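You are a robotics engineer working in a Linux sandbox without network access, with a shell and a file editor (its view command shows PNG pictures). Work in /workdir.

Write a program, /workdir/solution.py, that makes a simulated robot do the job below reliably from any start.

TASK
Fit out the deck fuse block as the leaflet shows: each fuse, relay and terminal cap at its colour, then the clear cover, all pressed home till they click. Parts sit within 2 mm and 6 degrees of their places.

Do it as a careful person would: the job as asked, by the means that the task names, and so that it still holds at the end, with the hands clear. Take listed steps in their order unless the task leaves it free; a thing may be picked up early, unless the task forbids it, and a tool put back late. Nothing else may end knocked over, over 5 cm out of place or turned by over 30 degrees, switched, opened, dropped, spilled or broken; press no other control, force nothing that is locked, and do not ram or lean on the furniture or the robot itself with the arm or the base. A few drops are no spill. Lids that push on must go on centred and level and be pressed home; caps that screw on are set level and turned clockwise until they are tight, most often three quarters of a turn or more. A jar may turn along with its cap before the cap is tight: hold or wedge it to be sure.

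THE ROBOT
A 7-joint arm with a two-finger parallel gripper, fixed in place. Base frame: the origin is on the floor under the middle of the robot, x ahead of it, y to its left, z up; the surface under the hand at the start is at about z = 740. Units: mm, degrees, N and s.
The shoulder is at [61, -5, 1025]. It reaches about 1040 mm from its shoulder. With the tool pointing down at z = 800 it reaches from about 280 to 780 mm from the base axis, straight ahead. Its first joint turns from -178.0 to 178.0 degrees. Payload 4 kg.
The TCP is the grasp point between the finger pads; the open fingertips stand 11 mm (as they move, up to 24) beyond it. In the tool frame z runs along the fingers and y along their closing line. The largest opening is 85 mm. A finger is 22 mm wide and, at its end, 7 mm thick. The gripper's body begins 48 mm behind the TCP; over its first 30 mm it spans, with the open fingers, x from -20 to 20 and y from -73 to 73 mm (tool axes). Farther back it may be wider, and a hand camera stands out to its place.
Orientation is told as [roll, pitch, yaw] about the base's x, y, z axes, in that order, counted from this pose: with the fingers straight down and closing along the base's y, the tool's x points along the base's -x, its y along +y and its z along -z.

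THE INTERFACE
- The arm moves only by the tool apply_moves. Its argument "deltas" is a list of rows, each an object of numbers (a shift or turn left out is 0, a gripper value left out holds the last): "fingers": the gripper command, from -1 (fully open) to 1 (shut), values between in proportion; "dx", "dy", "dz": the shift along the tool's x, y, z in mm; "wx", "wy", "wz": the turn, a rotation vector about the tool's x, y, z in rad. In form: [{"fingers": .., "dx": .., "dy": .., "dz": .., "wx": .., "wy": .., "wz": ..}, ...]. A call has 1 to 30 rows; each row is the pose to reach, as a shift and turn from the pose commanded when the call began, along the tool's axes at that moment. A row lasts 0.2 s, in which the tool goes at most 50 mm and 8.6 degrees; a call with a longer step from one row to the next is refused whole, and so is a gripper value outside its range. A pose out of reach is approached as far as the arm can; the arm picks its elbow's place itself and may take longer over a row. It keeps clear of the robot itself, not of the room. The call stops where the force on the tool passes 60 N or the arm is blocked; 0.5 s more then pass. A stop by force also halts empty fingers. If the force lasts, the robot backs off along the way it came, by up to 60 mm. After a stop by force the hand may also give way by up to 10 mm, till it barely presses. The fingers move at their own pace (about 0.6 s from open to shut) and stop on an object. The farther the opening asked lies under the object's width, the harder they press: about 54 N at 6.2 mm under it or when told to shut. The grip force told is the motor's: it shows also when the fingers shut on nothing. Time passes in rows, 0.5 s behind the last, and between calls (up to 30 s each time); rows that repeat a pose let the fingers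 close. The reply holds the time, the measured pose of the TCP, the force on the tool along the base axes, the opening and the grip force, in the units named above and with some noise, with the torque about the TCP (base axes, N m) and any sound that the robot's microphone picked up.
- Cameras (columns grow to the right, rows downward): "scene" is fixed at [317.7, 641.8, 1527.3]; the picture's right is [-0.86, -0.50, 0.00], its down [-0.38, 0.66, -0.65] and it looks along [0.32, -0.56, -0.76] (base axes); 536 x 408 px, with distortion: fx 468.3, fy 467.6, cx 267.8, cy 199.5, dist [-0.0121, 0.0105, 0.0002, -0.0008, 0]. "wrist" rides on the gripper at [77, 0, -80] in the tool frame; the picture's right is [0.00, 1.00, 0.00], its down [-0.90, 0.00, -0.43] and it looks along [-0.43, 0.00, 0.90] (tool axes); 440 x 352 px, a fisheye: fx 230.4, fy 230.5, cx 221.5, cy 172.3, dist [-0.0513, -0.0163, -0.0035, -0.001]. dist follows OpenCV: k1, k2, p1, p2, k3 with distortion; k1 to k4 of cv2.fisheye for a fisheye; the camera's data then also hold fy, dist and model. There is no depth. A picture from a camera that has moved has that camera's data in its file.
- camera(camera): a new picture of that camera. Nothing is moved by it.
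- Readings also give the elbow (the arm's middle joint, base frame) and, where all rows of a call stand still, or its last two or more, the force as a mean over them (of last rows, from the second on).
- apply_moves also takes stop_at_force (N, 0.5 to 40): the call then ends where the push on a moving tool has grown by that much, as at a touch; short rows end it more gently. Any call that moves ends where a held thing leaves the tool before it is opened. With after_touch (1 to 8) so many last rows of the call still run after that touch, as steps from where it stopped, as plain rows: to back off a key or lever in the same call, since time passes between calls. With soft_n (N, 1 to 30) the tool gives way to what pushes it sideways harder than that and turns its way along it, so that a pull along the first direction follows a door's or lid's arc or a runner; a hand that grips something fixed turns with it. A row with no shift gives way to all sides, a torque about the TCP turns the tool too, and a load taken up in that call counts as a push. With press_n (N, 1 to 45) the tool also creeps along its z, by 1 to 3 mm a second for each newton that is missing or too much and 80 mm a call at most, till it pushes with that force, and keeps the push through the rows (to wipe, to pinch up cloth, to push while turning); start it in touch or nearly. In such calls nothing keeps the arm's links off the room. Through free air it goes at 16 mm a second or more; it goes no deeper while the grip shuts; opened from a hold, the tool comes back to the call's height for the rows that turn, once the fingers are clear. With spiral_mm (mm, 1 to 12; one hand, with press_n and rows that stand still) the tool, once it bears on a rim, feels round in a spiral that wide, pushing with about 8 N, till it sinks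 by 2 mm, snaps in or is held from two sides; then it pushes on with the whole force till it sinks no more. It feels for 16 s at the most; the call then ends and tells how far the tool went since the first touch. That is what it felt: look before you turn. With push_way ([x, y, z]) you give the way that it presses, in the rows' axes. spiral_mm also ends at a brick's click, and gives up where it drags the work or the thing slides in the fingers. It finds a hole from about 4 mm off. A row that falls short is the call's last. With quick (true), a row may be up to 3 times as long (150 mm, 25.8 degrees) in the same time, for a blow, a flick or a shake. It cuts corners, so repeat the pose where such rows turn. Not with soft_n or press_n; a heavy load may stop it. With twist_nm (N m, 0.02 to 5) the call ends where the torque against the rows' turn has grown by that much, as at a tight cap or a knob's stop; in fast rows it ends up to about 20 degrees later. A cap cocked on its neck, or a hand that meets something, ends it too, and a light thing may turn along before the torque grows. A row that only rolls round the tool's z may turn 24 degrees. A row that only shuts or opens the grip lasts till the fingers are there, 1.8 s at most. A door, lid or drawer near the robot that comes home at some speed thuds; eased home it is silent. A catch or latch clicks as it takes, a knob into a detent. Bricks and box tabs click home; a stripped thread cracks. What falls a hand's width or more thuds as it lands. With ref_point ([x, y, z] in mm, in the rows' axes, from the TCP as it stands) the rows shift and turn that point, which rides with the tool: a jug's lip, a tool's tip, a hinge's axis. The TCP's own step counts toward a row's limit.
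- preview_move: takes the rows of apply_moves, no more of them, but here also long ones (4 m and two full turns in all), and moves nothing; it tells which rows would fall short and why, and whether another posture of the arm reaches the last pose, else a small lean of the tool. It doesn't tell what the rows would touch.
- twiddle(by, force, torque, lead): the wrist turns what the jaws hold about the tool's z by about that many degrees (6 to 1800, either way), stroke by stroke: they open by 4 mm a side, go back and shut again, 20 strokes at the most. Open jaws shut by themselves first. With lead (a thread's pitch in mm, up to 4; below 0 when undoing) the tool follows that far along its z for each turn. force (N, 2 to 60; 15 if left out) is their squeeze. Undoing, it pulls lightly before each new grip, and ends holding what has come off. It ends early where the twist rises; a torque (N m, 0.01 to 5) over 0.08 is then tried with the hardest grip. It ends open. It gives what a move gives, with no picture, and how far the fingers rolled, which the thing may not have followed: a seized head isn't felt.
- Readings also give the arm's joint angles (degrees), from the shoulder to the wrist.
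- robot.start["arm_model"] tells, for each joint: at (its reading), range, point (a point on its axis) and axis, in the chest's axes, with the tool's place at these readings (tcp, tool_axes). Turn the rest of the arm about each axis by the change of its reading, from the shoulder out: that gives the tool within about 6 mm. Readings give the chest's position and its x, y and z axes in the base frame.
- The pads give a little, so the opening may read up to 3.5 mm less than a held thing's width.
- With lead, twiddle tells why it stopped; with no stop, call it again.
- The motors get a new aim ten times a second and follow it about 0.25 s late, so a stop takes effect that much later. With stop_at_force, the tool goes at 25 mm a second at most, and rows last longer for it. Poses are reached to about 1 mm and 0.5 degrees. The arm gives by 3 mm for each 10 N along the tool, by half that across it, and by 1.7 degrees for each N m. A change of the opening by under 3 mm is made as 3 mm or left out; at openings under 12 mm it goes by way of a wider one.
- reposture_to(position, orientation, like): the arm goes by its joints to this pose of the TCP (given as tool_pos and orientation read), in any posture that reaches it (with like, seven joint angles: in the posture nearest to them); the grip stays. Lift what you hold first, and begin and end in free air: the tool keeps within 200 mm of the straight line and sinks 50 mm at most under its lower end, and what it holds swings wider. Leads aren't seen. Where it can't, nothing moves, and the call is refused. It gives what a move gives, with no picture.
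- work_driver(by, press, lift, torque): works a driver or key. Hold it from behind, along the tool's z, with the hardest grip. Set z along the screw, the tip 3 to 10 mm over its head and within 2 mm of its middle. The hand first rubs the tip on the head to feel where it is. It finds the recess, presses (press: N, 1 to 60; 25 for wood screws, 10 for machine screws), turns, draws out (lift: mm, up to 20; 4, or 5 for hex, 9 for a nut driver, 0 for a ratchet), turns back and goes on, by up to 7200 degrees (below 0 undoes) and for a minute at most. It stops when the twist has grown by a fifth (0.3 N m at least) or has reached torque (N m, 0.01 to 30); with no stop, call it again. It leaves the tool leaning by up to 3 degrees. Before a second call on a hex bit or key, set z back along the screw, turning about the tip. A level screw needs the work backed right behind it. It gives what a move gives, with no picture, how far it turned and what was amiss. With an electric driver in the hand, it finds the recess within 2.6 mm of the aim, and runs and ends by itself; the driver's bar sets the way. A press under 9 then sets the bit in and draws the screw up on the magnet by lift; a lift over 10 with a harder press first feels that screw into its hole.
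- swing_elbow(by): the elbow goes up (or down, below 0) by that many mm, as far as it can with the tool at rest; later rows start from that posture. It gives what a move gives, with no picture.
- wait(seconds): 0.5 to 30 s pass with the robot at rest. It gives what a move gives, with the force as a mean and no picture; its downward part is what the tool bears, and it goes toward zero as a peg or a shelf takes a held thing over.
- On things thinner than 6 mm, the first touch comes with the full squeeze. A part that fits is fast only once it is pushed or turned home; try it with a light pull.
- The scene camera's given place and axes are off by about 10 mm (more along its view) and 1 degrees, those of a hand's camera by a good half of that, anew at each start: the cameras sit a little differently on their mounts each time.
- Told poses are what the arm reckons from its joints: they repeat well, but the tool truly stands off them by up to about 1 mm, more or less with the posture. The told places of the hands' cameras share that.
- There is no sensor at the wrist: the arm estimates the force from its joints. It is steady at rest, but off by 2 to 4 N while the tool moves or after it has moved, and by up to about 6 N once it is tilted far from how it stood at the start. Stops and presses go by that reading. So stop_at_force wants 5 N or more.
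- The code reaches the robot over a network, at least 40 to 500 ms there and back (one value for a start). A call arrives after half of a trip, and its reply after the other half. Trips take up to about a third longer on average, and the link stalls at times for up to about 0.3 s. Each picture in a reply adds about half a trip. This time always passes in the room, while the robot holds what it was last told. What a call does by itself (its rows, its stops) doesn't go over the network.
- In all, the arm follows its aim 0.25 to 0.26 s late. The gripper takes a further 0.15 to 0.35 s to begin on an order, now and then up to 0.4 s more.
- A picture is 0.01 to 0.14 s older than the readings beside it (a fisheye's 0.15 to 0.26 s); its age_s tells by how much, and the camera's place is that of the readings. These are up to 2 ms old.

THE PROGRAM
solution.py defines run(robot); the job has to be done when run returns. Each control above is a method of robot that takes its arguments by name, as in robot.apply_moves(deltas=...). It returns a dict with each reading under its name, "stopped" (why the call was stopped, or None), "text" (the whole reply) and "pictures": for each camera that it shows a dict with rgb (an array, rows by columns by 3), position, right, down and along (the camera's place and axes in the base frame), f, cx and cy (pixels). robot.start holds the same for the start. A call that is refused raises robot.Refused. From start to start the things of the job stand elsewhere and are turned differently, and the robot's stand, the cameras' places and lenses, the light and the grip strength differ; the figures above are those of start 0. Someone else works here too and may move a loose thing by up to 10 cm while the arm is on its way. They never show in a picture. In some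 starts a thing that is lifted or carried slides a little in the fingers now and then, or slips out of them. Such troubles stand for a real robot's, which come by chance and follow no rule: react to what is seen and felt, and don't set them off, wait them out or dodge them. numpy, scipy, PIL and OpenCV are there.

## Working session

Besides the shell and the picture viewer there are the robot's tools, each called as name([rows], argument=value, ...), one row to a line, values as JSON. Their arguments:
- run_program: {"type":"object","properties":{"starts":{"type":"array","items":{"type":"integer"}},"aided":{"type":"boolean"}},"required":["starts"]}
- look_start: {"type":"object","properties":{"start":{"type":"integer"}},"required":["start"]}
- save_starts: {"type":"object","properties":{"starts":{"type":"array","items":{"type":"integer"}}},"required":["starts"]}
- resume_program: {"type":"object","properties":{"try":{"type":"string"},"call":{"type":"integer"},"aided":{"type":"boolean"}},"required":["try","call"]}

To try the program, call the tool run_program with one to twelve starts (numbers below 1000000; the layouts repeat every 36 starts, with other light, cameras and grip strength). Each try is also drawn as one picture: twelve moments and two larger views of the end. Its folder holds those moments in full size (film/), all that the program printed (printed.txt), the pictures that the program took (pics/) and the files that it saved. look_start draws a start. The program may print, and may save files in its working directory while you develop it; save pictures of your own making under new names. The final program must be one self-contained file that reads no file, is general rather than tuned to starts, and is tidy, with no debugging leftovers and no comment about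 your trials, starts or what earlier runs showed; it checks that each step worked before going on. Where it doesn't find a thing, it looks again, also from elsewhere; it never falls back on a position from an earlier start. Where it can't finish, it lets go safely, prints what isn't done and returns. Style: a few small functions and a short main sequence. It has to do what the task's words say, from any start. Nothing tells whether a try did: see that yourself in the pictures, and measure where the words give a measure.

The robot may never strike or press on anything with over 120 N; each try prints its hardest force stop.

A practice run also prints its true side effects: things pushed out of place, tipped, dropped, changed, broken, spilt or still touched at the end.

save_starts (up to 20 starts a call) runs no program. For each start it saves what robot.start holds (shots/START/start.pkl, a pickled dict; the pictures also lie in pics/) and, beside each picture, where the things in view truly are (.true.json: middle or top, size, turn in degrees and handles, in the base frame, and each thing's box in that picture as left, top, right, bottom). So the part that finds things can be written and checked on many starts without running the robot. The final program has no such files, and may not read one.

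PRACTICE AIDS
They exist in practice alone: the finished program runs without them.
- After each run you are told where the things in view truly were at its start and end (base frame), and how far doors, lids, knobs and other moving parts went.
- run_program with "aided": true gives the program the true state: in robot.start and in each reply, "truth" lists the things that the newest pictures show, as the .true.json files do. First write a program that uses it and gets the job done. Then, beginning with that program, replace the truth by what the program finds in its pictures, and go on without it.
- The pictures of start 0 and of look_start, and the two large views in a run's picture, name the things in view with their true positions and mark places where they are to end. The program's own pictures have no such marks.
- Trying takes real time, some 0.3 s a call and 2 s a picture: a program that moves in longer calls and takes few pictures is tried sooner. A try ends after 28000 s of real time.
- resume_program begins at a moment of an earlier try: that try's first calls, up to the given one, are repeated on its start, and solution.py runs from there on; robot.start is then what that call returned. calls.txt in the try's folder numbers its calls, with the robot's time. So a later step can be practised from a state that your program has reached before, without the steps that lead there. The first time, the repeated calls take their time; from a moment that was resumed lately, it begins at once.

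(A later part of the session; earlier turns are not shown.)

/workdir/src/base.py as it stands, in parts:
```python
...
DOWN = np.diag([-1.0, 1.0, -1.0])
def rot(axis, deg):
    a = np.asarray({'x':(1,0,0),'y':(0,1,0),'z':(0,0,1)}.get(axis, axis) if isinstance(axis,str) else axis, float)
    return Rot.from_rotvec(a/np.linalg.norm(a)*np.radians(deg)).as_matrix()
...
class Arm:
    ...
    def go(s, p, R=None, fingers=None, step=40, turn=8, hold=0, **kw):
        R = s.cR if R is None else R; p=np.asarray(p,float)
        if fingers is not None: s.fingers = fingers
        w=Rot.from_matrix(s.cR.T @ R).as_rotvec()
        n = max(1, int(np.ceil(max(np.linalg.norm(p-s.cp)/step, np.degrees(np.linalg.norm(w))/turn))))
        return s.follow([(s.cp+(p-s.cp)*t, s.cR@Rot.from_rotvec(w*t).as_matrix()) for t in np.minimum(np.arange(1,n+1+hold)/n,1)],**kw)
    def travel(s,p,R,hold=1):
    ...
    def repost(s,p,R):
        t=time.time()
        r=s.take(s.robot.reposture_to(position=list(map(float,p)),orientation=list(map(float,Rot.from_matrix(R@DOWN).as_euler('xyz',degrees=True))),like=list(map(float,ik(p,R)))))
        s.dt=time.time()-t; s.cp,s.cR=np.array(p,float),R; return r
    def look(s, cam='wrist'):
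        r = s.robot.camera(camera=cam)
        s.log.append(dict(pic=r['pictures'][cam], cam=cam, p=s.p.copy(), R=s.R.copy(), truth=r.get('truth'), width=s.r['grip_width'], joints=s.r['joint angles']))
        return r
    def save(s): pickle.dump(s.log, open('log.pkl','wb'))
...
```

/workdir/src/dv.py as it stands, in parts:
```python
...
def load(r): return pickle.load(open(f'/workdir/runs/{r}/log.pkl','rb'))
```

```bash
cd /workdir; cat runs/008_start0/out.txt | cut -c1-190
```

```text
shut 14.6 [559.8 271.9 794.2] cz 793.9 [0.1, 1.2, 2.2] 8.7 53.8 ['mean force: [0.08, 1.13, 2.09]'] ['mean force']
up 16.4 [560.1 272.1 864.5] cz 863.9 [1.2, 0.5, 0.3] 8.7 53.8 [] 
goal [649. 120. 818.]
12 23.0 [649.  119.9 829.9] cz 830.0 [0.6, 0.5, 1.4] 8.7 53.4 ['mean force: [0.58, 0.51, 1.31]'] ['mean force']
8 24.7 [649.6 119.9 827.9] cz 826.0 [-0.4, -0.6, 4.8] 8.7 53.5 ['mean force: [-0.4, -0.58, 4.66]'] ['mean force']
5 26.1 [648.9 120.2 827.1] cz 823.0 [-1.8, -1.0, 8.1] 8.7 53.8 ['mean force: [-2.12, -1.01, 8.51]'] ['mean force']
3 27.6 [649.2 119.9 823.9] cz 821.0 [-0.8, -1.9, 5.3] 8.7 53.5 ['mean force: [-0.84, -1.83, 5.37]'] ['mean force']
1.5 29.0 [649.2 119.9 823.9] cz 819.5 [-1.4, -2.0, 7.1] 8.7 53.9 ['mean force: [-1.47, -2.01, 7.22]'] ['mean force']
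0 30.4 [649.2 119.9 823.4] cz 818.0 [-2.2, -2.3, 9.6] 8.7 53.8 ['mean force: [-2.2, -2.36, 9.44]'] ['mean force']
-1.5 31.8 [649.1 120.  822.7] cz 816.5 [-2.5, -2.3, 11.2] 8.7 53.7 ['mean force: [-2.56, -2.31, 11.15]'] ['mean force']
-3 33.3 [649.1 120.  822.3] cz 815.0 [-2.8, -2.2, 12.8] 8.7 54.0 ['mean force: [-2.84, -2.2, 12.75]'] ['mean force']
-5 34.7 [649.1 120.  822. ] cz 813.0 [-3.6, -1.9, 14.8] 8.7 54.1 ['mean force: [-3.57, -2.01, 14.67]'] ['mean force']
-7 36.2 [649.1 120.1 818.2] cz 811.0 [-1.8, -1.1, 12.4] 8.7 54.4 ['mean force: [-1.93, -1.23, 12.5]', 'heard: snap'] ['mean force', 'heard']
-9 37.6 [649.2 120.1 818.2] cz 809.0 [-2.6, -1.3, 15.3] 8.7 54.0 ['mean force: [-2.65, -1.33, 15.22]'] ['mean force']
-11 39.0 [649.2 120.1 818.2] cz 807.0 [-3.7, -1.6, 18.5] 8.7 53.6 ['mean force: [-3.7, -1.56, 18.41]'] ['mean force']
-13 40.5 [649.2 120.1 818.2] cz 805.0 [-4.8, -1.8, 21.5] 8.7 54.1 ['mean force: [-4.88, -1.84, 21.54]'] ['mean force']
relax 42.4 [649.2 120.1 818.2] cz 818.0 [2.4, -0.2, 1.7] 8.7 53.8 ['mean force: [2.41, -0.16, 1.95]'] ['mean force']
pull 43.8 [649.2 120.1 818.2] cz 820.0 [3.2, 0.1, -3.6] 8.7 53.8 ['mean force: [3.46, 0.12, -2.94]'] ['mean force']
open 46.3 [649.3 120.2 818.4] cz 818.0 [1.9, 0.0, 1.0] 17.5 0.1 ['mean force: [1.8, -0.06, 0.86]'] ['mean force']
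shut 53.8 [629.6 308.1 793.8] cz 793.9 [0.6, 1.2, 0.9] 8.7 53.1 ['mean force: [0.5, 1.16, 0.89]'] ['mean force']
up 55.4 [629.7 308.1 864.6] cz 863.9 [0.7, 0.4, -0.8] 8.7 53.5 [] 
goal [649.  45. 818.]
12 62.3 [648.8  45.1 830.2] cz 830.0 [1.7, 0.5, 1.5] 8.7 53.3 ['mean force: [1.68, 0.5, 1.52]'] ['mean force']
8 64.0 [649.1  45.1 827.2] cz 826.0 [2.4, -0.2, 4.5] 8.7 53.8 ['mean force: [2.01, -0.26, 4.41]'] ['mean force']
5 65.5 [648.9  45.1 824.5] cz 823.0 [0.9, 0.5, 4.8] 8.7 53.9 ['mean force: [0.92, 0.46, 4.82]'] ['mean force']
3 66.9 [648.8  44.9 823.7] cz 821.0 [0.7, 0.3, 6.5] 8.7 53.5 ['mean force: [0.61, 0.31, 6.28]'] ['mean force']
1.5 68.3 [648.8  44.9 823.2] cz 819.5 [0.2, 0.3, 7.5] 8.7 54.0 ['mean force: [0.14, 0.31, 7.52]'] ['mean force']
0 69.8 [648.9  45.  822.6] cz 818.0 [-0.6, 0.0, 9.4] 8.7 53.7 ['mean force: [-0.61, 0.01, 9.28]'] ['mean force']
-1.5 71.3 [648.9  45.  822.2] cz 816.5 [-1.3, 0.0, 10.4] 8.7 53.6 ['mean force: [-1.28, -0.06, 10.39]'] ['mean force']
-3 72.8 [649.   45.1 821.7] cz 815.0 [-2.1, 0.0, 12.6] 8.7 53.5 ['mean force: [-2.09, 0.03, 12.38]'] ['mean force']
-5 74.2 [649.3  45.1 820.1] cz 813.0 [-1.9, 0.4, 13.6] 8.7 54.1 ['mean force: [-2.0, 0.45, 13.59]'] ['mean force']
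-7 75.6 [648.9  45.2 817.9] cz 811.0 [-1.0, 1.4, 13.4] 8.7 53.4 ['mean force: [-1.1, 1.42, 13.51]', 'heard: snap'] ['mean force', 'heard']
-9 77.0 [648.9  45.2 817.6] cz 809.0 [-2.3, 0.9, 16.5] 8.7 54.0 ['mean force: [-2.29, 0.98, 16.48]'] ['mean force']
-11 78.4 [648.9  45.2 817.6] cz 807.0 [-3.7, 1.0, 20.0] 8.7 54.1 ['mean force: [-3.6, 0.9, 19.77]'] ['mean force']
-13 79.8 [648.9  45.2 817.6] cz 805.0 [-4.8, 0.8, 23.2] 8.7 53.8 ['mean force: [-4.78, 0.8, 22.89]'] ['mean force']
relax 81.9 [649.   45.2 817.6] cz 818.0 [2.2, 1.5, 2.4] 8.7 54.0 ['mean force: [2.53, 1.5, 2.94]'] ['mean force']
pull 83.3 [649.   45.2 817.6] cz 820.0 [2.5, 1.6, -3.0] 8.7 53.6 ['mean force: [2.89, 1.58, -2.41]'] ['mean force']
open 85.9 [649.   45.2 817.7] cz 818.0 [1.4, 1.5, 1.8] 17.5 0.1 ['mean force: [1.17, 1.45, 1.59]'] ['mean force']
shut 94.3 [716.3 303.5 794.4] cz 794.4 [-0.8, 0.0, 1.1] 28.1 52.6 ['mean force: [-0.71, 0.29, 1.13]'] ['mean force']
up 95.9 [715.3 303.  864.3] cz 864.4 [0.9, 0.0, -0.5] 28.1 53.6 [] 
goal [671.  -10.  818.2]
12 103.0 [671.1 -10.3 830.3] cz 830.2 [1.5, -0.4, 2.1] 28.1 53.0 ['mean force: [1.62, -0.42, 1.97]'] ['mean force']
8 104.6 [671.5 -10.1 828. ] cz 826.2 [1.3, 0.0, 5.0] 28.1 53.2 ['mean force: [1.19, -0.08, 4.85]'] ['mean force']
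5 106.1 [671.9 -10.2 827.4] cz 823.2 [1.0, 0.0, 8.1] 28.1 52.7 ['mean force: [0.74, -0.12, 8.15]'] ['mean force']
3 107.5 [671.9 -10.1 827. ] cz 821.2 [0.5, -0.5, 10.7] 28.1 52.8 ['mean force: [0.44, -0.5, 10.56]'] ['mean force']
1.5 109.0 [671.9 -10.  826.6] cz 819.7 [-1.2, 0.2, 12.7] 28.1 52.9 ['mean force: [-1.23, 0.11, 12.7]'] ['mean force']
0 110.5 [671.9  -9.9 826.6] cz 818.2 [-1.6, -0.8, 14.4] 28.1 52.3 ['mean force: [-1.57, -0.68, 14.41]'] ['mean force']
-1.5 111.9 [671.9  -9.9 826.5] cz 816.7 [-3.0, -0.7, 17.3] 28.1 52.7 ['mean force: [-2.89, -0.73, 17.1]'] ['mean force']
-3 113.3 [671.9  -9.9 826.5] cz 815.2 [-3.7, -0.7, 18.8] 28.1 53.1 ['mean force: [-3.72, -0.75, 18.81]'] ['mean force']
-5 114.8 [671.8  -9.8 826.5] cz 813.2 [-5.1, -0.8, 21.7] 28.1 53.2 ['mean force: [-5.11, -0.77, 21.81]'] ['mean force']
-7 116.2 [671.9  -9.8 826.4] cz 811.2 [-7.2, 0.1, 24.9] 28.1 53.4 ['mean force: [-7.32, 0.11, 25.0]'] ['mean force']
-9 117.7 [671.7  -9.8 826.2] cz 809.2 [-7.8, -0.6, 27.2] 28.1 53.4 ['mean force: [-7.84, -0.48, 27.19]'] ['mean force']
-11 119.1 [671.7  -9.8 826.2] cz 807.2 [-9.2, 0.3, 29.1] 28.1 52.6 ['mean force: [-9.23, 0.36, 29.13]'] ['mean force']
-13 120.5 [671.6  -9.9 826. ] cz 805.2 [-10.5, 0.4, 31.9] 28.1 52.9 ['mean force: [-10.57, 0.39, 31.97]'] ['mean force']
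relax 122.5 [671.8 -10.  826.1] cz 818.2 [-2.8, 0.6, 13.9] 28.1 53.1 ['mean force: [-2.65, 0.59, 13.98]'] ['mean force']
pull 123.9 [671.8 -10.  826.1] cz 820.2 [-0.6, -0.2, 10.7] 28.1 53.3 ['mean force: [-0.64, -0.22, 10.66]'] ['mean force']
open 127.5 [671.9  -9.9 827.4] cz 818.2 [0.5, -0.3, 1.0] 36.9 0.2 ['mean force: [0.55, -0.24, 1.27]'] ['mean force']
shut 135.3 [528.  -66.6 781.7] cz 781.3 [2.1, 2.7, 0.1] 22.0 53.3 ['mean force: [2.09, 2.62, 0.25]'] ['mean force']
up 137.0 [528.4 -66.8 851.8] cz 851.3 [0.7, 2.6, 0.2] 22.0 53.5 [] 
goal [707.  -61.  809.8]
18 143.1 [707.  -60.9 828.2] cz 827.8 [0.6, 0.6, 2.0] 22.0 52.3 ['mean force: [0.66, 0.58, 1.91]'] ['mean force']
14 144.7 [707.1 -60.7 823.9] cz 823.8 [1.2, 1.4, 1.0] 22.0 53.1 ['mean force: [1.08, 1.28, 1.06]'] ['mean force']
12 146.2 [706.9 -61.  822.1] cz 821.8 [-0.1, 1.2, 1.5] 22.0 53.5 ['mean force: [0.06, 1.2, 1.42]'] ['mean force']
8 147.8 [707.3 -60.9 818.3] cz 817.8 [0.5, 0.4, 1.2] 22.0 52.6 ['mean force: [0.47, 0.43, 1.2]'] ['mean force']
5 149.3 [707.3 -61.  815.4] cz 814.8 [0.5, 1.9, 1.3] 22.0 53.3 ['mean force: [0.6, 1.86, 1.19]'] ['mean force']
3 150.7 [707.3 -60.8 813.1] cz 812.8 [-0.7, 1.0, 0.9] 22.0 52.5 ['mean force: [-0.75, 1.05, 0.94]'] ['mean force']
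1.5 152.2 [707.5 -60.7 813. ] cz 811.3 [-0.6, 1.3, 2.9] 22.0 53.1 ['mean force: [-0.76, 1.26, 2.63]'] ['mean force']
0 153.7 [707.5 -60.7 813. ] cz 809.8 [-1.8, 1.4, 6.2] 22.0 53.3 ['mean force: [-1.77, 1.36, 6.1]'] ['mean force']
-1.5 155.2 [707.6 -60.8 813. ] cz 808.3 [-2.5, 1.4, 7.6] 22.0 53.0 ['mean force: [-2.49, 1.44, 7.52]'] ['mean force']
-3 156.6 [707.6 -60.8 812.9] cz 806.8 [-3.7, 1.5, 10.3] 22.0 52.9 ['mean force: [-3.62, 1.53, 10.13]'] ['mean force']
-5 158.1 [707.7 -60.8 812.9] cz 804.8 [-4.2, 1.6, 11.7] 22.0 52.2 ['mean force: [-4.3, 1.56, 11.72]'] ['mean force']
-7 159.5 [707.7 -60.8 812.9] cz 802.8 [-5.4, 1.7, 14.4] 22.0 53.4 ['mean force: [-5.42, 1.63, 14.44]'] ['mean force']
-9 161.0 [707.6 -60.9 812.9] cz 800.8 [-5.3, 2.1, 16.6] 22.0 52.8 ['mean force: [-5.32, 2.12, 16.56]'] ['mean force']
-11 162.4 [707.8 -60.8 812.8] cz 798.8 [-7.8, 1.9, 19.9] 22.0 53.3 ['mean force: [-7.81, 1.87, 19.99]'] ['mean force']
-13 163.8 [707.7 -60.8 812.8] cz 796.8 [-7.7, 2.3, 22.2] 22.0 52.9 ['mean force: [-7.76, 2.33, 22.13]'] ['mean force']
relax 165.7 [707.6 -60.9 813. ] cz 809.8 [-0.8, 1.7, 5.9] 22.0 52.9 ['mean force: [-0.75, 1.74, 6.15]'] ['mean force']
pull 167.1 [707.6 -60.9 813. ] cz 811.8 [-0.7, 1.3, 3.7] 22.0 53.0 ['mean force: [-0.81, 1.28, 3.76]'] ['mean force']
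open 170.2 [707.3 -60.9 813. ] cz 809.8 [-0.4, 1.4, 0.9] 30.8 0.0 ['mean force: [-0.4, 1.35, 1.18]'] ['mean force']
shut 180.8 [ 714.8 -231.8  819.9] cz 819.5 [0.6, 1.2, 1.1] 12.2 40.8 ['mean force: [0.35, 1.52, 1.29]'] ['mean force']
up 182.4 [ 715.2 -231.4  889.4] cz 889.5 [1.0, 0.2, -0.6] 12.2 40.8 [] 
goal [675.   95.  843.5]
12 190.7 [674.7  95.1 855.8] cz 855.5 [-0.1, 2.6, 1.3] 12.2 40.7 ['mean force: [-0.09, 2.53, 1.27]'] ['mean force']
8 192.4 [675.1  95.3 851.9] cz 851.5 [-0.1, 1.5, -0.2] 12.2 41.0 ['mean force: [-0.08, 1.5, -0.26]'] ['mean force']
5 193.8 [675.2  95.3 849.1] cz 848.5 [0.1, 0.8, 0.5] 12.2 40.8 ['mean force: [0.07, 0.92, 0.4]'] ['mean force']
3 195.3 [675.4  95.2 847.1] cz 846.5 [1.0, 0.5, -0.1] 12.2 41.6 ['mean force: [1.13, 0.46, -0.1]'] ['mean force']
1.5 196.7 [675.5  95.3 845.7] cz 845.0 [1.1, 0.8, 0.1] 12.2 40.9 ['mean force: [1.12, 0.82, 0.04]'] ['mean force']
0 198.2 [675.4  95.2 844.9] cz 843.5 [2.1, 0.3, 1.8] 12.2 41.0 ['mean force: [2.09, 0.47, 1.1]'] ['mean force']
-1.5 199.6 [675.2  95.2 844.9] cz 842.0 [2.7, 0.7, 3.4] 12.2 40.9 ['mean force: [2.73, 0.68, 3.3]'] ['mean force']
-3 201.0 [675.7  95.3 844.8] cz 840.5 [1.1, 0.3, 6.4] 12.2 41.1 ['mean force: [0.96, 0.29, 6.43]'] ['mean force']
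-5 202.5 [675.9  95.2 844.8] cz 838.5 [1.3, 0.6, 9.0] 12.2 41.0 ['mean force: [1.29, 0.61, 8.8]'] ['mean force']
-7 204.0 [676.2  95.1 844.8] cz 836.5 [0.1, 0.6, 11.8] 12.2 40.7 ['mean force: [0.24, 0.52, 11.59]'] ['mean force']
-9 205.4 [676.3  95.1 844.8] cz 834.5 [-0.8, 0.3, 14.7] 12.2 40.3 ['mean force: [-0.76, 0.36, 14.29]'] ['mean force']
-11 206.8 [675.7  95.3 843.9] cz 832.5 [-1.2, 0.6, 16.1] 12.2 41.0 ['mean force: [-1.64, 0.49, 16.18]', 'heard: snap'] ['mean force', 'heard']
-13 208.4 [675.7  95.3 843.9] cz 830.5 [-2.8, 0.4, 19.4] 12.2 41.4 ['mean force: [-2.73, 0.35, 19.44]'] ['mean force']
relax 210.3 [675.7  95.3 843.9] cz 843.5 [4.8, 1.7, 0.5] 12.2 41.0 ['mean force: [4.43, 1.54, 1.12]'] ['mean force']
pull 211.7 [675.7  95.3 843.9] cz 845.5 [5.8, 1.9, -2.0] 12.2 40.5 ['mean force: [5.9, 1.89, -2.18]'] ['mean force']
open 214.2 [674.9  94.8 843.5] cz 843.5 [2.1, 0.5, 1.6] 19.4 0.0 ['mean force: [2.7, 0.88, 1.19]'] ['mean force']
```

```bash
cd /workdir
cat src/base.py > solution.py; cat >> solution.py <<'EOF'
def F(w): return 1-2*w/85.
def tipz(w): return 11+np.sqrt(57.5**2-(w/2-5.7)**2)-44
def run(robot):
    np.set_printoptions(precision=1,suppress=True)
    a = Arm(robot); out=open('out.txt','w')
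    T=robot.start['truth']; g=[t for t in T if t['name'].startswith('grey')][0]['centre']; o=np.array([g[0]-720,g[1]-303,0])
    cap=[t for t in T if t['name'].startswith('red term')][0]['centre']
    def say(tag,r,p=0):
        ex=[l for l in r['text'].split('\n') if l.split(':')[0] not in ('time_s','tool_pos','orientation','ft_force','ft_torque','grip_width','grasp_force','joint angles','elbow','chest position','chest axes','mean force') and 'allow' not in l]
        print(tag,r['time_s'],a.p-p,r['ft_force'],r['orientation'][:2],ex,file=out,flush=True)
    a.repost([500,0,1000],rot('z',180)@DOWN)
    def pick(p,w,R):
        p=np.array(p,float)+[0,0,tipz(w)]
        a.fingers=F(w+8); a.travel(p+[0,0,70],R); a.go(p,step=20); a.go(p,fingers=1,hold=1); a.go(p+[0,0,70],step=20)
    def put(p,w,R,**kw):
        p=np.array(p,float)+[0,0,tipz(w)]
        a.travel(p+[0,0,60],R); a.go(p+[0,0,18],step=20,hold=1); a.go(p+[0,0,10],step=3,hold=1); print('goal',p,kw,file=out)
        for f in (10,18,26,34,44):
            r=a.go(a.cp,hold=5,press_n=f,**kw); say(f,r,p)
            if r.get('heard') or r['stopped']: break
        say('still',a.go(a.cp,hold=1),p)
        a.go(a.cp,fingers=F(w+8),hold=1); say('opened',a.r,p);a.go(a.cp+[0,0,60],step=20,hold=1); say('up60',a.r,p); a.cp,a.cR=a.p,a.R
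    R=rot('z',180)@DOWN; k=int(robot.start['tool_pos'][0])%2
    kw=dict(soft_n=3) if k else {}
    Ra,Rb=rot('z',90)@DOWN,rot('z',270)@DOWN
    pick(o+[720,303,762.5+8],28,Ra if k else R); put(o+[675,-10,786.3+8],28,Rb if k else R,**kw)
    pick([cap[0],cap[1],749+8],22,R); put(o+[707,-61,777.5+8],22,R,**kw)
    pick(o+[630,308,762.4+7],29,Ra); put(o+[649,45,786.5+7],29,Rb,**kw)
EOF
python3 -c "
import pickle
print([(s,int(pickle.load(open(f'shots/{s}/start.pkl','rb'))['tool_pos'][0])%2) for s in (1,2,3,8,9,10,11,13,19,21)])"
```

```text
[(1, 0), (2, 1), (3, 0), (8, 0), (9, 1), (10, 1), (11, 0), (13, 0), (19, 0), (21, 0)]
```

run_program(starts=[1,2,9,10], aided=true)

```text
start 1: the program ran to its end; ended at 78 s after 40 calls; force stops 0; side effects: none; picture: runs/009_start1/film.png
truly, at the start (base frame, mm): blue maxi fuse middle [478.0, -11.0, 753.0], turned -128.0 degrees; blue maxi fuse middle [580.0, 36.0, 767.0], turned -90.0 degrees; yellow maxi fuse middle [548.0, 130.0, 753.0], turned 29.0 degrees; yellow maxi fuse middle [580.0, 180.0, 767.0], turned -90.0 degrees; orange maxi fuse middle [510.0, 108.0, 767.0], turned -90.0 degrees; orange maxi fuse middle [580.0, 108.0, 767.0], turned -90.0 degrees; green maxi fuse middle [510.0, 144.0, 767.0], turned -90.0 degrees; green maxi fuse middle [580.0, 144.0, 767.0], turned -90.0 degrees; red maxi fuse middle [510.0, 72.0, 767.0], turned -90.0 degrees; red maxi fuse middle [580.0, 72.0, 767.0], turned -90.0 degrees; black plug-in relay middle [706.0, 175.0, 763.0], turned 50.0 degrees; grey plug-in relay middle [670.0, 103.0, 769.0], turned -90.0 degrees; black plug-in relay middle [740.0, 54.0, 763.0], turned -27.0 degrees; red terminal cap middle [528.0, -356.0, 761.0], turned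 -136.0 degrees; black terminal cap middle [512.0, -492.0, 761.0], turned -108.0 degrees; clear fuse cover middle [635.0, -415.0, 780.0], turned -90.0 degrees
truly, at the end (base frame, mm): blue maxi fuse middle [478.0, -11.0, 753.0], turned -125.0 degrees; blue maxi fuse middle [580.0, 36.0, 767.0], turned -90.0 degrees; yellow maxi fuse middle [548.0, 129.0, 753.0], turned 27.0 degrees; yellow maxi fuse middle [580.0, 180.0, 767.0], turned -90.0 degrees; orange maxi fuse middle [510.0, 108.0, 767.0], turned -90.0 degrees; orange maxi fuse middle [600.0, -155.0, 791.0], turned 90.0 degrees; green maxi fuse middle [510.0, 144.0, 767.0], turned -90.0 degrees; green maxi fuse middle [580.0, 144.0, 767.0], turned -90.0 degrees; red maxi fuse middle [510.0, 72.0, 767.0], turned -90.0 degrees; red maxi fuse middle [580.0, 72.0, 767.0], turned -90.0 degrees; black plug-in relay middle [706.0, 175.0, 763.0], turned 51.0 degrees; grey plug-in relay middle [626.0, -210.0, 793.0], turned -90.0 degrees; black plug-in relay middle [740.0, 54.0, 763.0], turned -30.0 degrees; red terminal cap middle [657.0, -261.0, 792.0], turned -136.0 degrees; black terminal cap middle [512.0, -492.0, 761.0], turned -108.0 degrees; clear fuse cover middle [596.0, -474.0, 780.0], turned -93.0 degrees

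start 2: the program ran to its end; ended at 83 s after 39 calls; force stops 0; side effects: none; picture: runs/009_start2/film.png
truly, at the start (base frame, mm): blue maxi fuse middle [554.0, -46.0, 753.0], turned -142.0 degrees; blue maxi fuse middle [630.0, 36.0, 767.0], turned -90.0 degrees; yellow maxi fuse middle [548.0, 204.0, 753.0], turned 177.0 degrees; yellow maxi fuse middle [630.0, 180.0, 767.0], turned -90.0 degrees; orange maxi fuse middle [560.0, 108.0, 767.0], turned -90.0 degrees; orange maxi fuse middle [630.0, 108.0, 767.0], turned -90.0 degrees; green maxi fuse middle [560.0, 144.0, 767.0], turned -90.0 degrees; green maxi fuse middle [630.0, 144.0, 767.0], turned -90.0 degrees; red maxi fuse middle [550.0, 27.0, 767.0], turned -90.0 degrees; red maxi fuse middle [630.0, 72.0, 767.0], turned -90.0 degrees; black plug-in relay middle [682.0, 152.0, 763.0], turned -48.0 degrees; grey plug-in relay middle [720.0, 103.0, 769.0], turned -90.0 degrees; black plug-in relay middle [799.0, 6.0, 763.0], turned 8.0 degrees; red terminal cap middle [557.0, -314.0, 761.0], turned -180.0 degrees; black terminal cap middle [590.0, -407.0, 761.0], turned 44.0 degrees; clear fuse cover middle [733.0, -428.0, 780.0], turned -13.0 degrees
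truly, at the end (base frame, mm): blue maxi fuse middle [554.0, -46.0, 753.0], turned -138.0 degrees; blue maxi fuse middle [630.0, 36.0, 767.0], turned -90.0 degrees; yellow maxi fuse middle [548.0, 204.0, 753.0], turned 177.0 degrees; yellow maxi fuse middle [630.0, 180.0, 767.0], turned -90.0 degrees; orange maxi fuse middle [560.0, 108.0, 767.0], turned -90.0 degrees; orange maxi fuse middle [649.0, -155.0, 792.0], turned 90.0 degrees; green maxi fuse middle [560.0, 144.0, 767.0], turned -90.0 degrees; green maxi fuse middle [630.0, 144.0, 767.0], turned -90.0 degrees; red maxi fuse middle [550.0, 26.0, 767.0], turned -90.0 degrees; red maxi fuse middle [630.0, 72.0, 767.0], turned -90.0 degrees; black plug-in relay middle [682.0, 152.0, 763.0], turned -50.0 degrees; grey plug-in relay middle [675.0, -210.0, 794.0], turned 90.0 degrees; black plug-in relay middle [799.0, 6.0, 763.0], turned 7.0 degrees; red terminal cap middle [707.0, -261.0, 792.0], turned -180.0 degrees; black terminal cap middle [590.0, -407.0, 761.0], turned 44.0 degrees; clear fuse cover middle [733.0, -428.0, 780.0], turned -13.0 degrees

start 9: the program ran to its end; ended at 87 s after 43 calls; force stops 0; side effects: none; picture: runs/009_start9/film.png
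truly, at the start (base frame, mm): blue maxi fuse middle [467.0, 82.0, 753.0], turned -108.0 degrees; blue maxi fuse middle [580.0, 86.0, 767.0], turned -90.0 degrees; yellow maxi fuse middle [537.0, 261.0, 753.0], turned -144.0 degrees; yellow maxi fuse middle [580.0, 230.0, 767.0], turned -90.0 degrees; orange maxi fuse middle [510.0, 158.0, 767.0], turned -90.0 degrees; orange maxi fuse middle [580.0, 158.0, 767.0], turned -90.0 degrees; green maxi fuse middle [545.0, 185.0, 761.0], turned 124.0 degrees; green maxi fuse middle [588.0, 272.0, 753.0], turned 19.0 degrees; red maxi fuse middle [510.0, 122.0, 767.0], turned -90.0 degrees; red maxi fuse middle [580.0, 122.0, 767.0], turned -90.0 degrees; black plug-in relay middle [640.0, 299.0, 763.0], turned 4.0 degrees; grey plug-in relay middle [670.0, 153.0, 769.0], turned -90.0 degrees; black plug-in relay middle [648.0, 82.0, 770.0], turned 136.0 degrees; red terminal cap middle [541.0, -287.0, 761.0], turned -57.0 degrees; black terminal cap middle [553.0, -391.0, 761.0], turned -85.0 degrees; clear fuse cover middle [685.0, -395.0, 780.0], turned -72.0 degrees
truly, at the end (base frame, mm): blue maxi fuse middle [468.0, 82.0, 753.0], turned -108.0 degrees; blue maxi fuse middle [580.0, 86.0, 767.0], turned -90.0 degrees; yellow maxi fuse middle [537.0, 261.0, 753.0], turned -144.0 degrees; yellow maxi fuse middle [580.0, 230.0, 767.0], turned -90.0 degrees; orange maxi fuse middle [510.0, 158.0, 767.0], turned -90.0 degrees; orange maxi fuse middle [599.0, -105.0, 791.0], turned 90.0 degrees; green maxi fuse middle [546.0, 185.0, 760.0], turned 132.0 degrees; green maxi fuse middle [588.0, 272.0, 753.0], turned 19.0 degrees; red maxi fuse middle [510.0, 122.0, 767.0], turned -90.0 degrees; red maxi fuse middle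 [580.0, 122.0, 767.0], turned -90.0 degrees; black plug-in relay middle [640.0, 299.0, 763.0], turned 4.0 degrees; grey plug-in relay middle [704.0, 90.0, 767.0], turned 180.0 degrees; black plug-in relay middle [648.0, 81.0, 770.0], turned 136.0 degrees; red terminal cap middle [456.0, -332.0, 761.0], turned -58.0 degrees; black terminal cap middle [553.0, -391.0, 761.0], turned -85.0 degrees; clear fuse cover middle [685.0, -395.0, 780.0], turned -72.0 degrees
STOP stopped in row 5: the held thing left the tool; the commanded pose is now the measured one []

start 10: the program ran to its end; ended at 91 s after 43 calls; force stops 0; side effects: none; picture: runs/009_start10/film.png
truly, at the start (base frame, mm): blue maxi fuse middle [529.0, -37.0, 753.0], turned 91.0 degrees; blue maxi fuse middle [635.0, 12.0, 753.0], turned -178.0 degrees; yellow maxi fuse middle [518.0, 191.0, 753.0], turned 65.0 degrees; yellow maxi fuse middle [630.0, 180.0, 767.0], turned -90.0 degrees; orange maxi fuse middle [560.0, 108.0, 767.0], turned -90.0 degrees; orange maxi fuse middle [630.0, 108.0, 767.0], turned -90.0 degrees; green maxi fuse middle [560.0, 144.0, 767.0], turned -90.0 degrees; green maxi fuse middle [630.0, 144.0, 767.0], turned -90.0 degrees; red maxi fuse middle [556.0, 12.0, 753.0], turned 168.0 degrees; red maxi fuse middle [630.0, 72.0, 767.0], turned -90.0 degrees; black plug-in relay middle [756.0, 152.0, 763.0], turned -73.0 degrees; grey plug-in relay middle [720.0, 103.0, 769.0], turned -90.0 degrees; black plug-in relay middle [720.0, 41.0, 769.0], turned -90.0 degrees; red terminal cap middle [565.0, -262.0, 761.0], turned -100.0 degrees; black terminal cap middle [560.0, -425.0, 761.0], turned -90.0 degrees; clear fuse cover middle [715.0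, -465.0, 780.0], turned 38.0 degrees
truly, at the end (base frame, mm): blue maxi fuse middle [529.0, -37.0, 753.0], turned 87.0 degrees; blue maxi fuse middle [635.0, 12.0, 753.0], turned -177.0 degrees; yellow maxi fuse middle [519.0, 191.0, 753.0], turned 62.0 degrees; yellow maxi fuse middle [630.0, 180.0, 767.0], turned -90.0 degrees; orange maxi fuse middle [560.0, 108.0, 767.0], turned -90.0 degrees; orange maxi fuse middle [649.0, -155.0, 791.0], turned 90.0 degrees; green maxi fuse middle [560.0, 144.0, 767.0], turned -90.0 degrees; green maxi fuse middle [630.0, 144.0, 767.0], turned -90.0 degrees; red maxi fuse middle [556.0, 12.0, 753.0], turned 169.0 degrees; red maxi fuse middle [630.0, 72.0, 767.0], turned -90.0 degrees; black plug-in relay middle [756.0, 152.0, 763.0], turned -71.0 degrees; grey plug-in relay middle [674.0, -210.0, 804.0], turned 90.0 degrees; black plug-in relay middle [720.0, 41.0, 769.0], turned -90.0 degrees; black terminal cap middle [560.0, -425.0, 761.0], turned -90.0 degrees; clear fuse cover middle [715.0, -465.0, 780.0], turned 38.0 degrees; deck fuse block middle [675.0, -155.0, 773.0], turned -90.0 degrees
```

```bash
cd /workdir; for f in runs/009*/out.txt; do echo $f; cut -c1-170 $f; done
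```

```text
runs/009_start1/out.txt
goal [ 625.  -210.   818.2] {}
10 21.9 [0.5 0.3 8.1] [-4.0, 1.4, 9.7] [0.0, -0.2] []
18 23.8 [0.3 0.3 7.9] [-7.7, 2.8, 18.7] [0.0, 0.1] []
26 25.6 [0.4 0.1 0.3] [-7.7, 4.1, 22.1] [0.0, 0.0] ['heard: snap']
still 26.7 [0.4 0.1 0.3] [-7.5, 2.9, 22.7] [0.0, 0.1] []
opened 29.1 [0.4 0.1 0.2] [-0.9, 0.2, 0.3] [0.0, 0.1] []
up60 30.6 [ 0.2  0.1 47.7] [-0.9, 0.2, -0.4] [0.0, 0.1] []
goal [ 657.  -261.   809.8] {}
10 43.3 [-0.1  0.   2.8] [-2.3, 1.5, 9.5] [0.0, 0.0] []
18 45.2 [-0.1  0.   2.6] [-6.2, 3.2, 19.1] [0.0, 0.1] []
26 47.1 [-0.5  0.2  1.7] [-8.4, 4.7, 26.0] [0.0, 0.1] ['heard: snap']
still 48.2 [-0.5  0.2  1.7] [-8.3, 4.6, 25.9] [0.0, 0.1] []
opened 50.5 [-0.5  0.2  1.6] [0.4, 1.0, 1.5] [0.0, 0.0] []
up60 52.0 [-0.4  0.1 44.8] [0.0, 0.3, -0.4] [0.0, 0.1] []
goal [ 599.  -155.   817.3] {}
10 69.8 [0.8 0.2 6.9] [-1.6, 2.0, 7.4] [-0.1, 0.1] []
18 71.7 [0.8 0.2 4.9] [-3.9, 2.2, 18.4] [0.1, 0.0] []
26 73.6 [0.8 0.4 0.2] [-8.0, 3.9, 22.1] [0.2, -0.1] ['heard: snap']
still 74.7 [0.8 0.4 0.2] [-7.9, 4.0, 22.2] [0.2, -0.1] []
opened 76.6 [1.  0.4 0.1] [-1.1, 0.1, 0.6] [0.3, 0.0] []
up60 78.1 [ 0.  -0.2 47.4] [-0.5, 0.2, 0.5] [-0.1, 0.2] []
runs/009_start10/out.txt
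goal [ 675.  -210.   818.2] {'soft_n': 3}
10 25.9 [ 0.7 -0.1 11.2] [-2.4, 2.1, 10.4] [-0.1, 0.0] []
18 27.8 [ 0.7 -0.1 11.2] [-3.6, 2.2, 18.1] [0.1, 0.1] []
26 29.7 [ 0.5 -0.1 11.2] [-2.2, 2.7, 24.8] [0.5, 0.0] []
34 31.6 [ 0.4  0.  11.3] [-2.7, 2.6, 33.5] [0.7, -0.1] []
44 33.6 [ 0.3  0.  11.2] [-3.6, 3.0, 42.9] [1.0, -0.1] []
still 34.7 [ 0.3 -0.1 11.2] [-3.5, 3.0, 42.8] [1.0, -0.1] []
opened 37.3 [ 1.6  2.3 10. ] [0.1, 2.2, 1.9] [1.0, -0.1] []
up60 38.8 [-6.4  2.6 38.6] [0.9, 1.7, -1.3] [0.0, 0.1] []
goal [ 707.  -261.   809.8] {'soft_n': 3}
10 53.3 [-1.2  0.6 11.2] [1.3, 3.6, 1.6] [-0.1, 0.0] []
18 55.2 [-0.9  0.6  2.6] [-3.9, 4.1, 17.6] [0.0, 0.3] []
26 57.1 [-1.1  0.9  2.5] [-2.9, 2.1, 24.8] [0.3, 0.9] []
34 59.1 [-1.3  1.1  1.2] [-3.3, 1.8, 32.0] [0.3, 1.3] ['heard: snap']
still 60.2 [-1.4  1.   1.2] [-3.7, 1.8, 32.3] [0.2, 1.5] []
opened 62.1 [-1.3  0.9  0.6] [-1.1, 1.3, 2.2] [0.1, 1.5] []
up60 63.6 [-6.8  3.4 36. ] [0.2, 1.4, 2.2] [0.1, 0.0] []
goal [ 649.  -155.   817.3] {'soft_n': 3}
10 81.7 [ 0.6  1.4 10.2] [-2.0, 4.7, 9.3] [0.1, 0.4] []
18 83.5 [1.2 1.  6.6] [-2.5, 2.8, 17.7] [-0.1, 0.7] []
26 85.5 [0.9 1.4 1.9] [-0.6, 1.9, 21.4] [0.3, 0.4] ['heard: snap']
still 86.6 [0.9 1.4 1.9] [-0.6, 1.9, 21.5] [0.3, 0.4] []
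opened 89.0 [0.8 1.4 1.8] [0.1, 0.9, 3.4] [0.3, 0.4] []
up60 90.5 [-2.1  2.  49.4] [-1.4, 1.2, 2.4] [-0.3, 0.8] []
runs/009_start2/out.txt
goal [ 675.  -210.   818.2] {'soft_n': 3}
10 26.9 [0.3 0.5 8.1] [-3.3, 1.4, 8.4] [0.3, -0.1] []
18 28.8 [0.  0.3 5.2] [-6.1, 1.5, 16.6] [0.5, 0.1] []
26 30.7 [-0.1  0.4  4.2] [-6.9, 1.4, 24.6] [0.9, 0.0] []
34 32.6 [0.2 0.3 0.5] [-6.2, 2.5, 34.4] [0.4, -0.1] ['heard: snap']
still 33.7 [0.2 0.3 0.4] [-6.9, 2.1, 32.2] [0.4, -0.1] []
opened 36.0 [0.2 0.3 0.3] [-2.3, 0.1, 0.2] [0.4, -0.1] []
up60 37.5 [-3.7  1.7 34.9] [-3.7, 0.4, 0.5] [-0.5, 0.5] []
goal [ 707.  -261.   809.8] {'soft_n': 3}
10 52.1 [0.3 0.2 2.8] [-4.3, 2.3, 8.8] [0.4, 0.2] []
18 53.9 [-0.2  0.4  1.9] [-5.2, 2.6, 18.1] [0.4, 0.5] ['heard: snap']
still 55.0 [-0.2  0.4  2. ] [-5.6, 2.6, 18.1] [0.3, 0.6] []
opened 56.9 [-0.3  0.4  1.9] [-3.0, 1.3, 0.1] [0.2, 0.6] []
up60 58.4 [-2.9  1.1 46.8] [-2.1, 0.2, 0.7] [0.1, -0.1] []
goal [ 649.  -155.   817.3] {'soft_n': 3}
10 76.4 [0.8 0.4 5.7] [-2.7, 2.3, 8.5] [-0.6, 0.2] []
18 78.3 [0.6 0.5 1.2] [-4.1, 2.4, 14.6] [-0.4, 0.1] ['heard: snap']
still 79.4 [0.6 0.5 1. ] [-4.1, 2.5, 14.5] [-0.4, 0.1] []
opened 81.1 [0.6 0.4 1. ] [-1.1, 1.0, 1.2] [-0.4, 0.2] []
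up60 82.6 [-0.3  0.5 51.8] [-1.7, 0.8, -0.5] [-0.5, 0.2] []
runs/009_start9/out.txt
goal [ 625.  -160.   818.2] {'soft_n': 3}
10 24.0 [ 0.4  0.  -6. ] [-2.9, 0.9, 10.7] [-0.1, 0.6] []
18 25.9 [ 0.4 -0.2 -6.1] [-1.4, 0.1, 17.1] [-0.2, 0.3] []
26 27.7 [ 0.5 -0.2 -6.1] [-1.3, 0.5, 25.4] [-0.2, 0.2] []
34 29.6 [ 0.5 -0.2 -6.1] [0.2, -0.1, 32.3] [-0.2, 0.1] []
44 31.5 [ 0.5 -0.2 -6.1] [-0.3, 0.6, 42.2] [-0.2, 0.1] []
still 32.6 [ 0.5 -0.2 -6.1] [-0.4, 0.6, 42.1] [-0.2, 0.1] []
opened 35.3 [ 1.   0.  -6.3] [-0.1, 0.1, -0.7] [-0.2, 0.1] []
up60 36.8 [-7.6  1.4 22. ] [1.5, -2.1, -1.7] [1.1, -1.0] []
goal [ 657.  -211.   809.8] {'soft_n': 3}
10 50.1 [ 0.4 -0.3 12.7] [-2.1, -0.2, 10.3] [0.0, -0.1] []
18 52.0 [ 0.2 -0.3 12.7] [-1.5, -0.6, 17.2] [0.1, 0.5] []
26 53.9 [ 0.1 -0.3 12.7] [-2.4, -0.4, 25.8] [0.2, 0.8] []
34 55.8 [-0.1 -0.2 12.7] [-1.7, -0.8, 32.6] [0.4, 1.3] []
44 57.6 [-0.2 -0.2 12.7] [-1.9, -0.4, 43.6] [0.3, 1.7] []
still 58.7 [-0.2 -0.2 12.7] [-1.9, -0.4, 43.6] [0.3, 1.7] []
opened 61.4 [ 0.8 -0.3 12.8] [1.3, -0.5, 1.4] [0.3, 1.6] []
up60 62.8 [-8.4  2.8 39.5] [2.1, -0.6, -0.9] [-0.3, -0.2] []
goal [ 599.  -105.   817.3] {'soft_n': 3}
10 80.6 [ 0.3  0.4 11.2] [-3.5, -0.4, 10.5] [0.0, 0.2] []
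18 82.5 [1.5 1.3 0.3] [-3.0, 1.5, 16.6] [0.5, 0.1] ['heard: snap']
still 83.5 [1.5 1.4 0.3] [-3.0, 1.5, 16.1] [0.5, 0.0] []
opened 85.4 [1.4 1.4 0.3] [-1.1, -0.8, 0.3] [0.6, 0.1] []
up60 86.9 [-0.4  0.  50.6] [0.9, -0.2, -1.2] [0.2, -0.1] []
```

```bash
cd /workdir
cat src/base.py > solution.py; cat >> solution.py <<'EOF'
def F(w): return 1-2*w/85.
def tipz(w): return 11+np.sqrt(57.5**2-(w/2-5.7)**2)-44
def run(robot):
    np.set_printoptions(precision=1,suppress=True)
    a = Arm(robot); out=open('out.txt','w')
    T=robot.start['truth']; g=[t for t in T if t['name'].startswith('grey')][0]['centre']; o=np.array([g[0]-720,g[1]-303,0])
    cap=[t for t in T if t['name'].startswith('red term')][0]['centre']
    a.repost([500,0,1000],rot('z',180)@DOWN)
    def pick(p,w,R):
        p=np.array(p,float)+[0,0,tipz(w)]
        a.fingers=F(w+8); a.travel(p+[0,0,70],R); a.go(p,step=20); a.go(p,fingers=1,hold=1); a.go(p+[0,0,70],step=20)
    def put(p,w,R,top=11.5):
        p=np.array(p,float)+[0,0,tipz(w)]
        a.travel(p+[0,0,60],R); a.go(p+[0,0,top+5],step=20,hold=1); a.look(); print('goal',p,file=out)
        for ax in (0,1):
          for d in (-4,-3,-2,-1.5,-1,0,1,1.5,2,3,4):
            q=p+np.eye(3)[ax]*d
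            a.go(q+[0,0,top+3],hold=1); s=a.p-p; f0=np.array(a.r['ft_force']); r=a.go(q+[0,0,top-6.5],step=2.5,hold=2); print('xy'[ax],d,s[:2],'->',a.p-p,np.array(r['ft_force'])-f0,file=out,flush=True); a.go(q+[0,0,top+3],step=5)
        for d in ([2.5,2],[-2,-2.5]):
            q=p+np.r_[d,0]; a.go(q+[0,0,top+2],hold=1); t=a.r['time_s']; r=a.go(a.cp,hold=1,press_n=9,spiral_mm=5); print('spiral',d,a.p-p,r['ft_force'],round(r['time_s']-t),r['text'].split('chest')[0].split('elbow')[1][22:],r['stopped'],file=out,flush=True)
            a.go(a.cp+[0,0,22],step=5,hold=1); a.cp,a.cR=a.p,a.R; a.go(p+[0,0,top+5],R,hold=1)
        a.go(p+[0,0,top+2],hold=1); r=a.go(a.cp,hold=8,press_n=40); print(r.get('heard'),a.p-p,file=out)
        a.go(a.cp,fingers=F(w+8),hold=1); a.go(a.cp+[0,0,80],step=20,hold=1); a.cp,a.cR=a.p,a.R
    R=rot('z',180)@DOWN
    if o[0]==0:
        pick(o+[720,303,762.5+8],28,R); put(o+[675,-10,786.3+8],28,R)
    else:
        pick(o+[630,308,762.4+7],9,R); put(o+[649,45,786.5+7],9,R,12.5)
        pick([cap[0],cap[1],749+8],22,R); put(o+[707,-61,777.5+8],22,R,20)
    a.save()
EOF
```

```text
(no output)
```

run_program(starts=[0,1], aided=true)

```text
start 0: the program ran to its end; ended at 165 s after 86 calls; force stops 0; side effects: none; picture: runs/010_start0/film.png
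truly, at the start (base frame, mm): blue maxi fuse middle [580.0, 243.0, 767.0], turned -117.0 degrees; blue maxi fuse middle [630.0, 236.0, 767.0], turned -90.0 degrees; yellow maxi fuse middle [594.0, 382.0, 753.0], turned 76.0 degrees; yellow maxi fuse middle [630.0, 380.0, 767.0], turned -90.0 degrees; orange maxi fuse middle [518.0, 339.0, 753.0], turned 3.0 degrees; orange maxi fuse middle [630.0, 308.0, 767.0], turned -90.0 degrees; green maxi fuse middle [595.0, 442.0, 753.0], turned -95.0 degrees; green maxi fuse middle [630.0, 344.0, 767.0], turned -90.0 degrees; red maxi fuse middle [560.0, 272.0, 767.0], turned -90.0 degrees; red maxi fuse middle [630.0, 272.0, 767.0], turned -90.0 degrees; black plug-in relay middle [722.0, 401.0, 763.0], turned -125.0 degrees; grey plug-in relay middle [720.0, 303.0, 769.0], turned -90.0 degrees; black plug-in relay middle [782.0, 246.0, 763.0], turned 44.0 degrees; red terminal cap middle [528.0, -67.0, 761.0], turned 151.0 degrees; black terminal cap middle [529.0, -211.0, 761.0], turned 31.0 degrees; clear fuse cover middle [715.0, -232.0, 780.0], turned 96.0 degrees
truly, at the end (base frame, mm): blue maxi fuse middle [590.0, 262.0, 761.0], turned -20.0 degrees; blue maxi fuse middle [630.0, 236.0, 767.0], turned -90.0 degrees; yellow maxi fuse middle [594.0, 382.0, 753.0], turned 76.0 degrees; yellow maxi fuse middle [630.0, 380.0, 767.0], turned -90.0 degrees; orange maxi fuse middle [518.0, 339.0, 753.0], turned 2.0 degrees; orange maxi fuse middle [630.0, 308.0, 767.0], turned -90.0 degrees; green maxi fuse middle [595.0, 442.0, 753.0], turned -95.0 degrees; green maxi fuse middle [630.0, 344.0, 767.0], turned -90.0 degrees; red maxi fuse middle [560.0, 272.0, 767.0], turned -90.0 degrees; red maxi fuse middle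 [630.0, 272.0, 767.0], turned -90.0 degrees; black plug-in relay middle [723.0, 401.0, 763.0], turned -129.0 degrees; grey plug-in relay middle [676.0, -10.0, 798.0], turned -90.0 degrees; black plug-in relay middle [782.0, 246.0, 763.0], turned 45.0 degrees; red terminal cap middle [528.0, -67.0, 761.0], turned 151.0 degrees; black terminal cap middle [529.0, -211.0, 761.0], turned 31.0 degrees; clear fuse cover middle [715.0, -232.0, 780.0], turned 96.0 degrees
STOP None ['out of reach, approached as far as the arm can: row 11 (row 11: joint 4 at its end (1 is at the shoulder); short by 13.0 mm and 0.0 degrees)']
STOP stopped in row 2: it sank and bears again, or is held from two sides; the commanded pose is now the measured one []

start 1: the program ran to its end; ended at 261 s after 171 calls; force stops 0; side effects: none; picture: runs/010_start1/film.png
truly, at the start (base frame, mm): blue maxi fuse middle [478.0, -11.0, 753.0], turned -128.0 degrees; blue maxi fuse middle [580.0, 36.0, 767.0], turned -90.0 degrees; yellow maxi fuse middle [548.0, 130.0, 753.0], turned 29.0 degrees; yellow maxi fuse middle [580.0, 180.0, 767.0], turned -90.0 degrees; orange maxi fuse middle [510.0, 108.0, 767.0], turned -90.0 degrees; orange maxi fuse middle [580.0, 108.0, 767.0], turned -90.0 degrees; green maxi fuse middle [510.0, 144.0, 767.0], turned -90.0 degrees; green maxi fuse middle [580.0, 144.0, 767.0], turned -90.0 degrees; red maxi fuse middle [510.0, 72.0, 767.0], turned -90.0 degrees; red maxi fuse middle [580.0, 72.0, 767.0], turned -90.0 degrees; black plug-in relay middle [706.0, 175.0, 763.0], turned 50.0 degrees; grey plug-in relay middle [670.0, 103.0, 769.0], turned -90.0 degrees; black plug-in relay middle [740.0, 54.0, 763.0], turned -27.0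 degrees; red terminal cap middle [528.0, -356.0, 761.0], turned -136.0 degrees; black terminal cap middle [512.0, -492.0, 761.0], turned -108.0 degrees; clear fuse cover middle [635.0, -415.0, 780.0], turned -90.0 degrees
truly, at the end (base frame, mm): blue maxi fuse middle [478.0, -11.0, 753.0], turned -124.0 degrees; blue maxi fuse middle [580.0, 36.0, 767.0], turned -90.0 degrees; yellow maxi fuse middle [548.0, 129.0, 753.0], turned 27.0 degrees; yellow maxi fuse middle [580.0, 180.0, 767.0], turned -90.0 degrees; orange maxi fuse middle [510.0, 108.0, 767.0], turned -90.0 degrees; orange maxi fuse middle [604.0, -155.0, 797.0], turned -90.0 degrees; green maxi fuse middle [510.0, 144.0, 767.0], turned -90.0 degrees; green maxi fuse middle [580.0, 144.0, 767.0], turned -90.0 degrees; red maxi fuse middle [510.0, 72.0, 767.0], turned -90.0 degrees; red maxi fuse middle [580.0, 72.0, 767.0], turned -90.0 degrees; black plug-in relay middle [707.0, 175.0, 763.0], turned 50.0 degrees; grey plug-in relay middle [670.0, 103.0, 769.0], turned -90.0 degrees; black plug-in relay middle [740.0, 54.0, 763.0], turned -29.0 degrees; red terminal cap middle [658.0, -261.0, 792.0], turned -136.0 degrees; black terminal cap middle [512.0, -492.0, 761.0], turned -108.0 degrees; clear fuse cover middle [635.0, -415.0, 780.0], turned -90.0 degrees
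STOP stopped in row 2: it sank and bears again, or is held from two sides; the commanded pose is now the measured one []
STOP stopped in row 2: it sank and bears again, or is held from two sides; the commanded pose is now the measured one []
STOP stopped in row 2: it sank and bears again, or is held from two sides; the commanded pose is now the measured one []
STOP stopped in row 2: it sank and bears again, or is held from two sides; the commanded pose is now the measured one []
```

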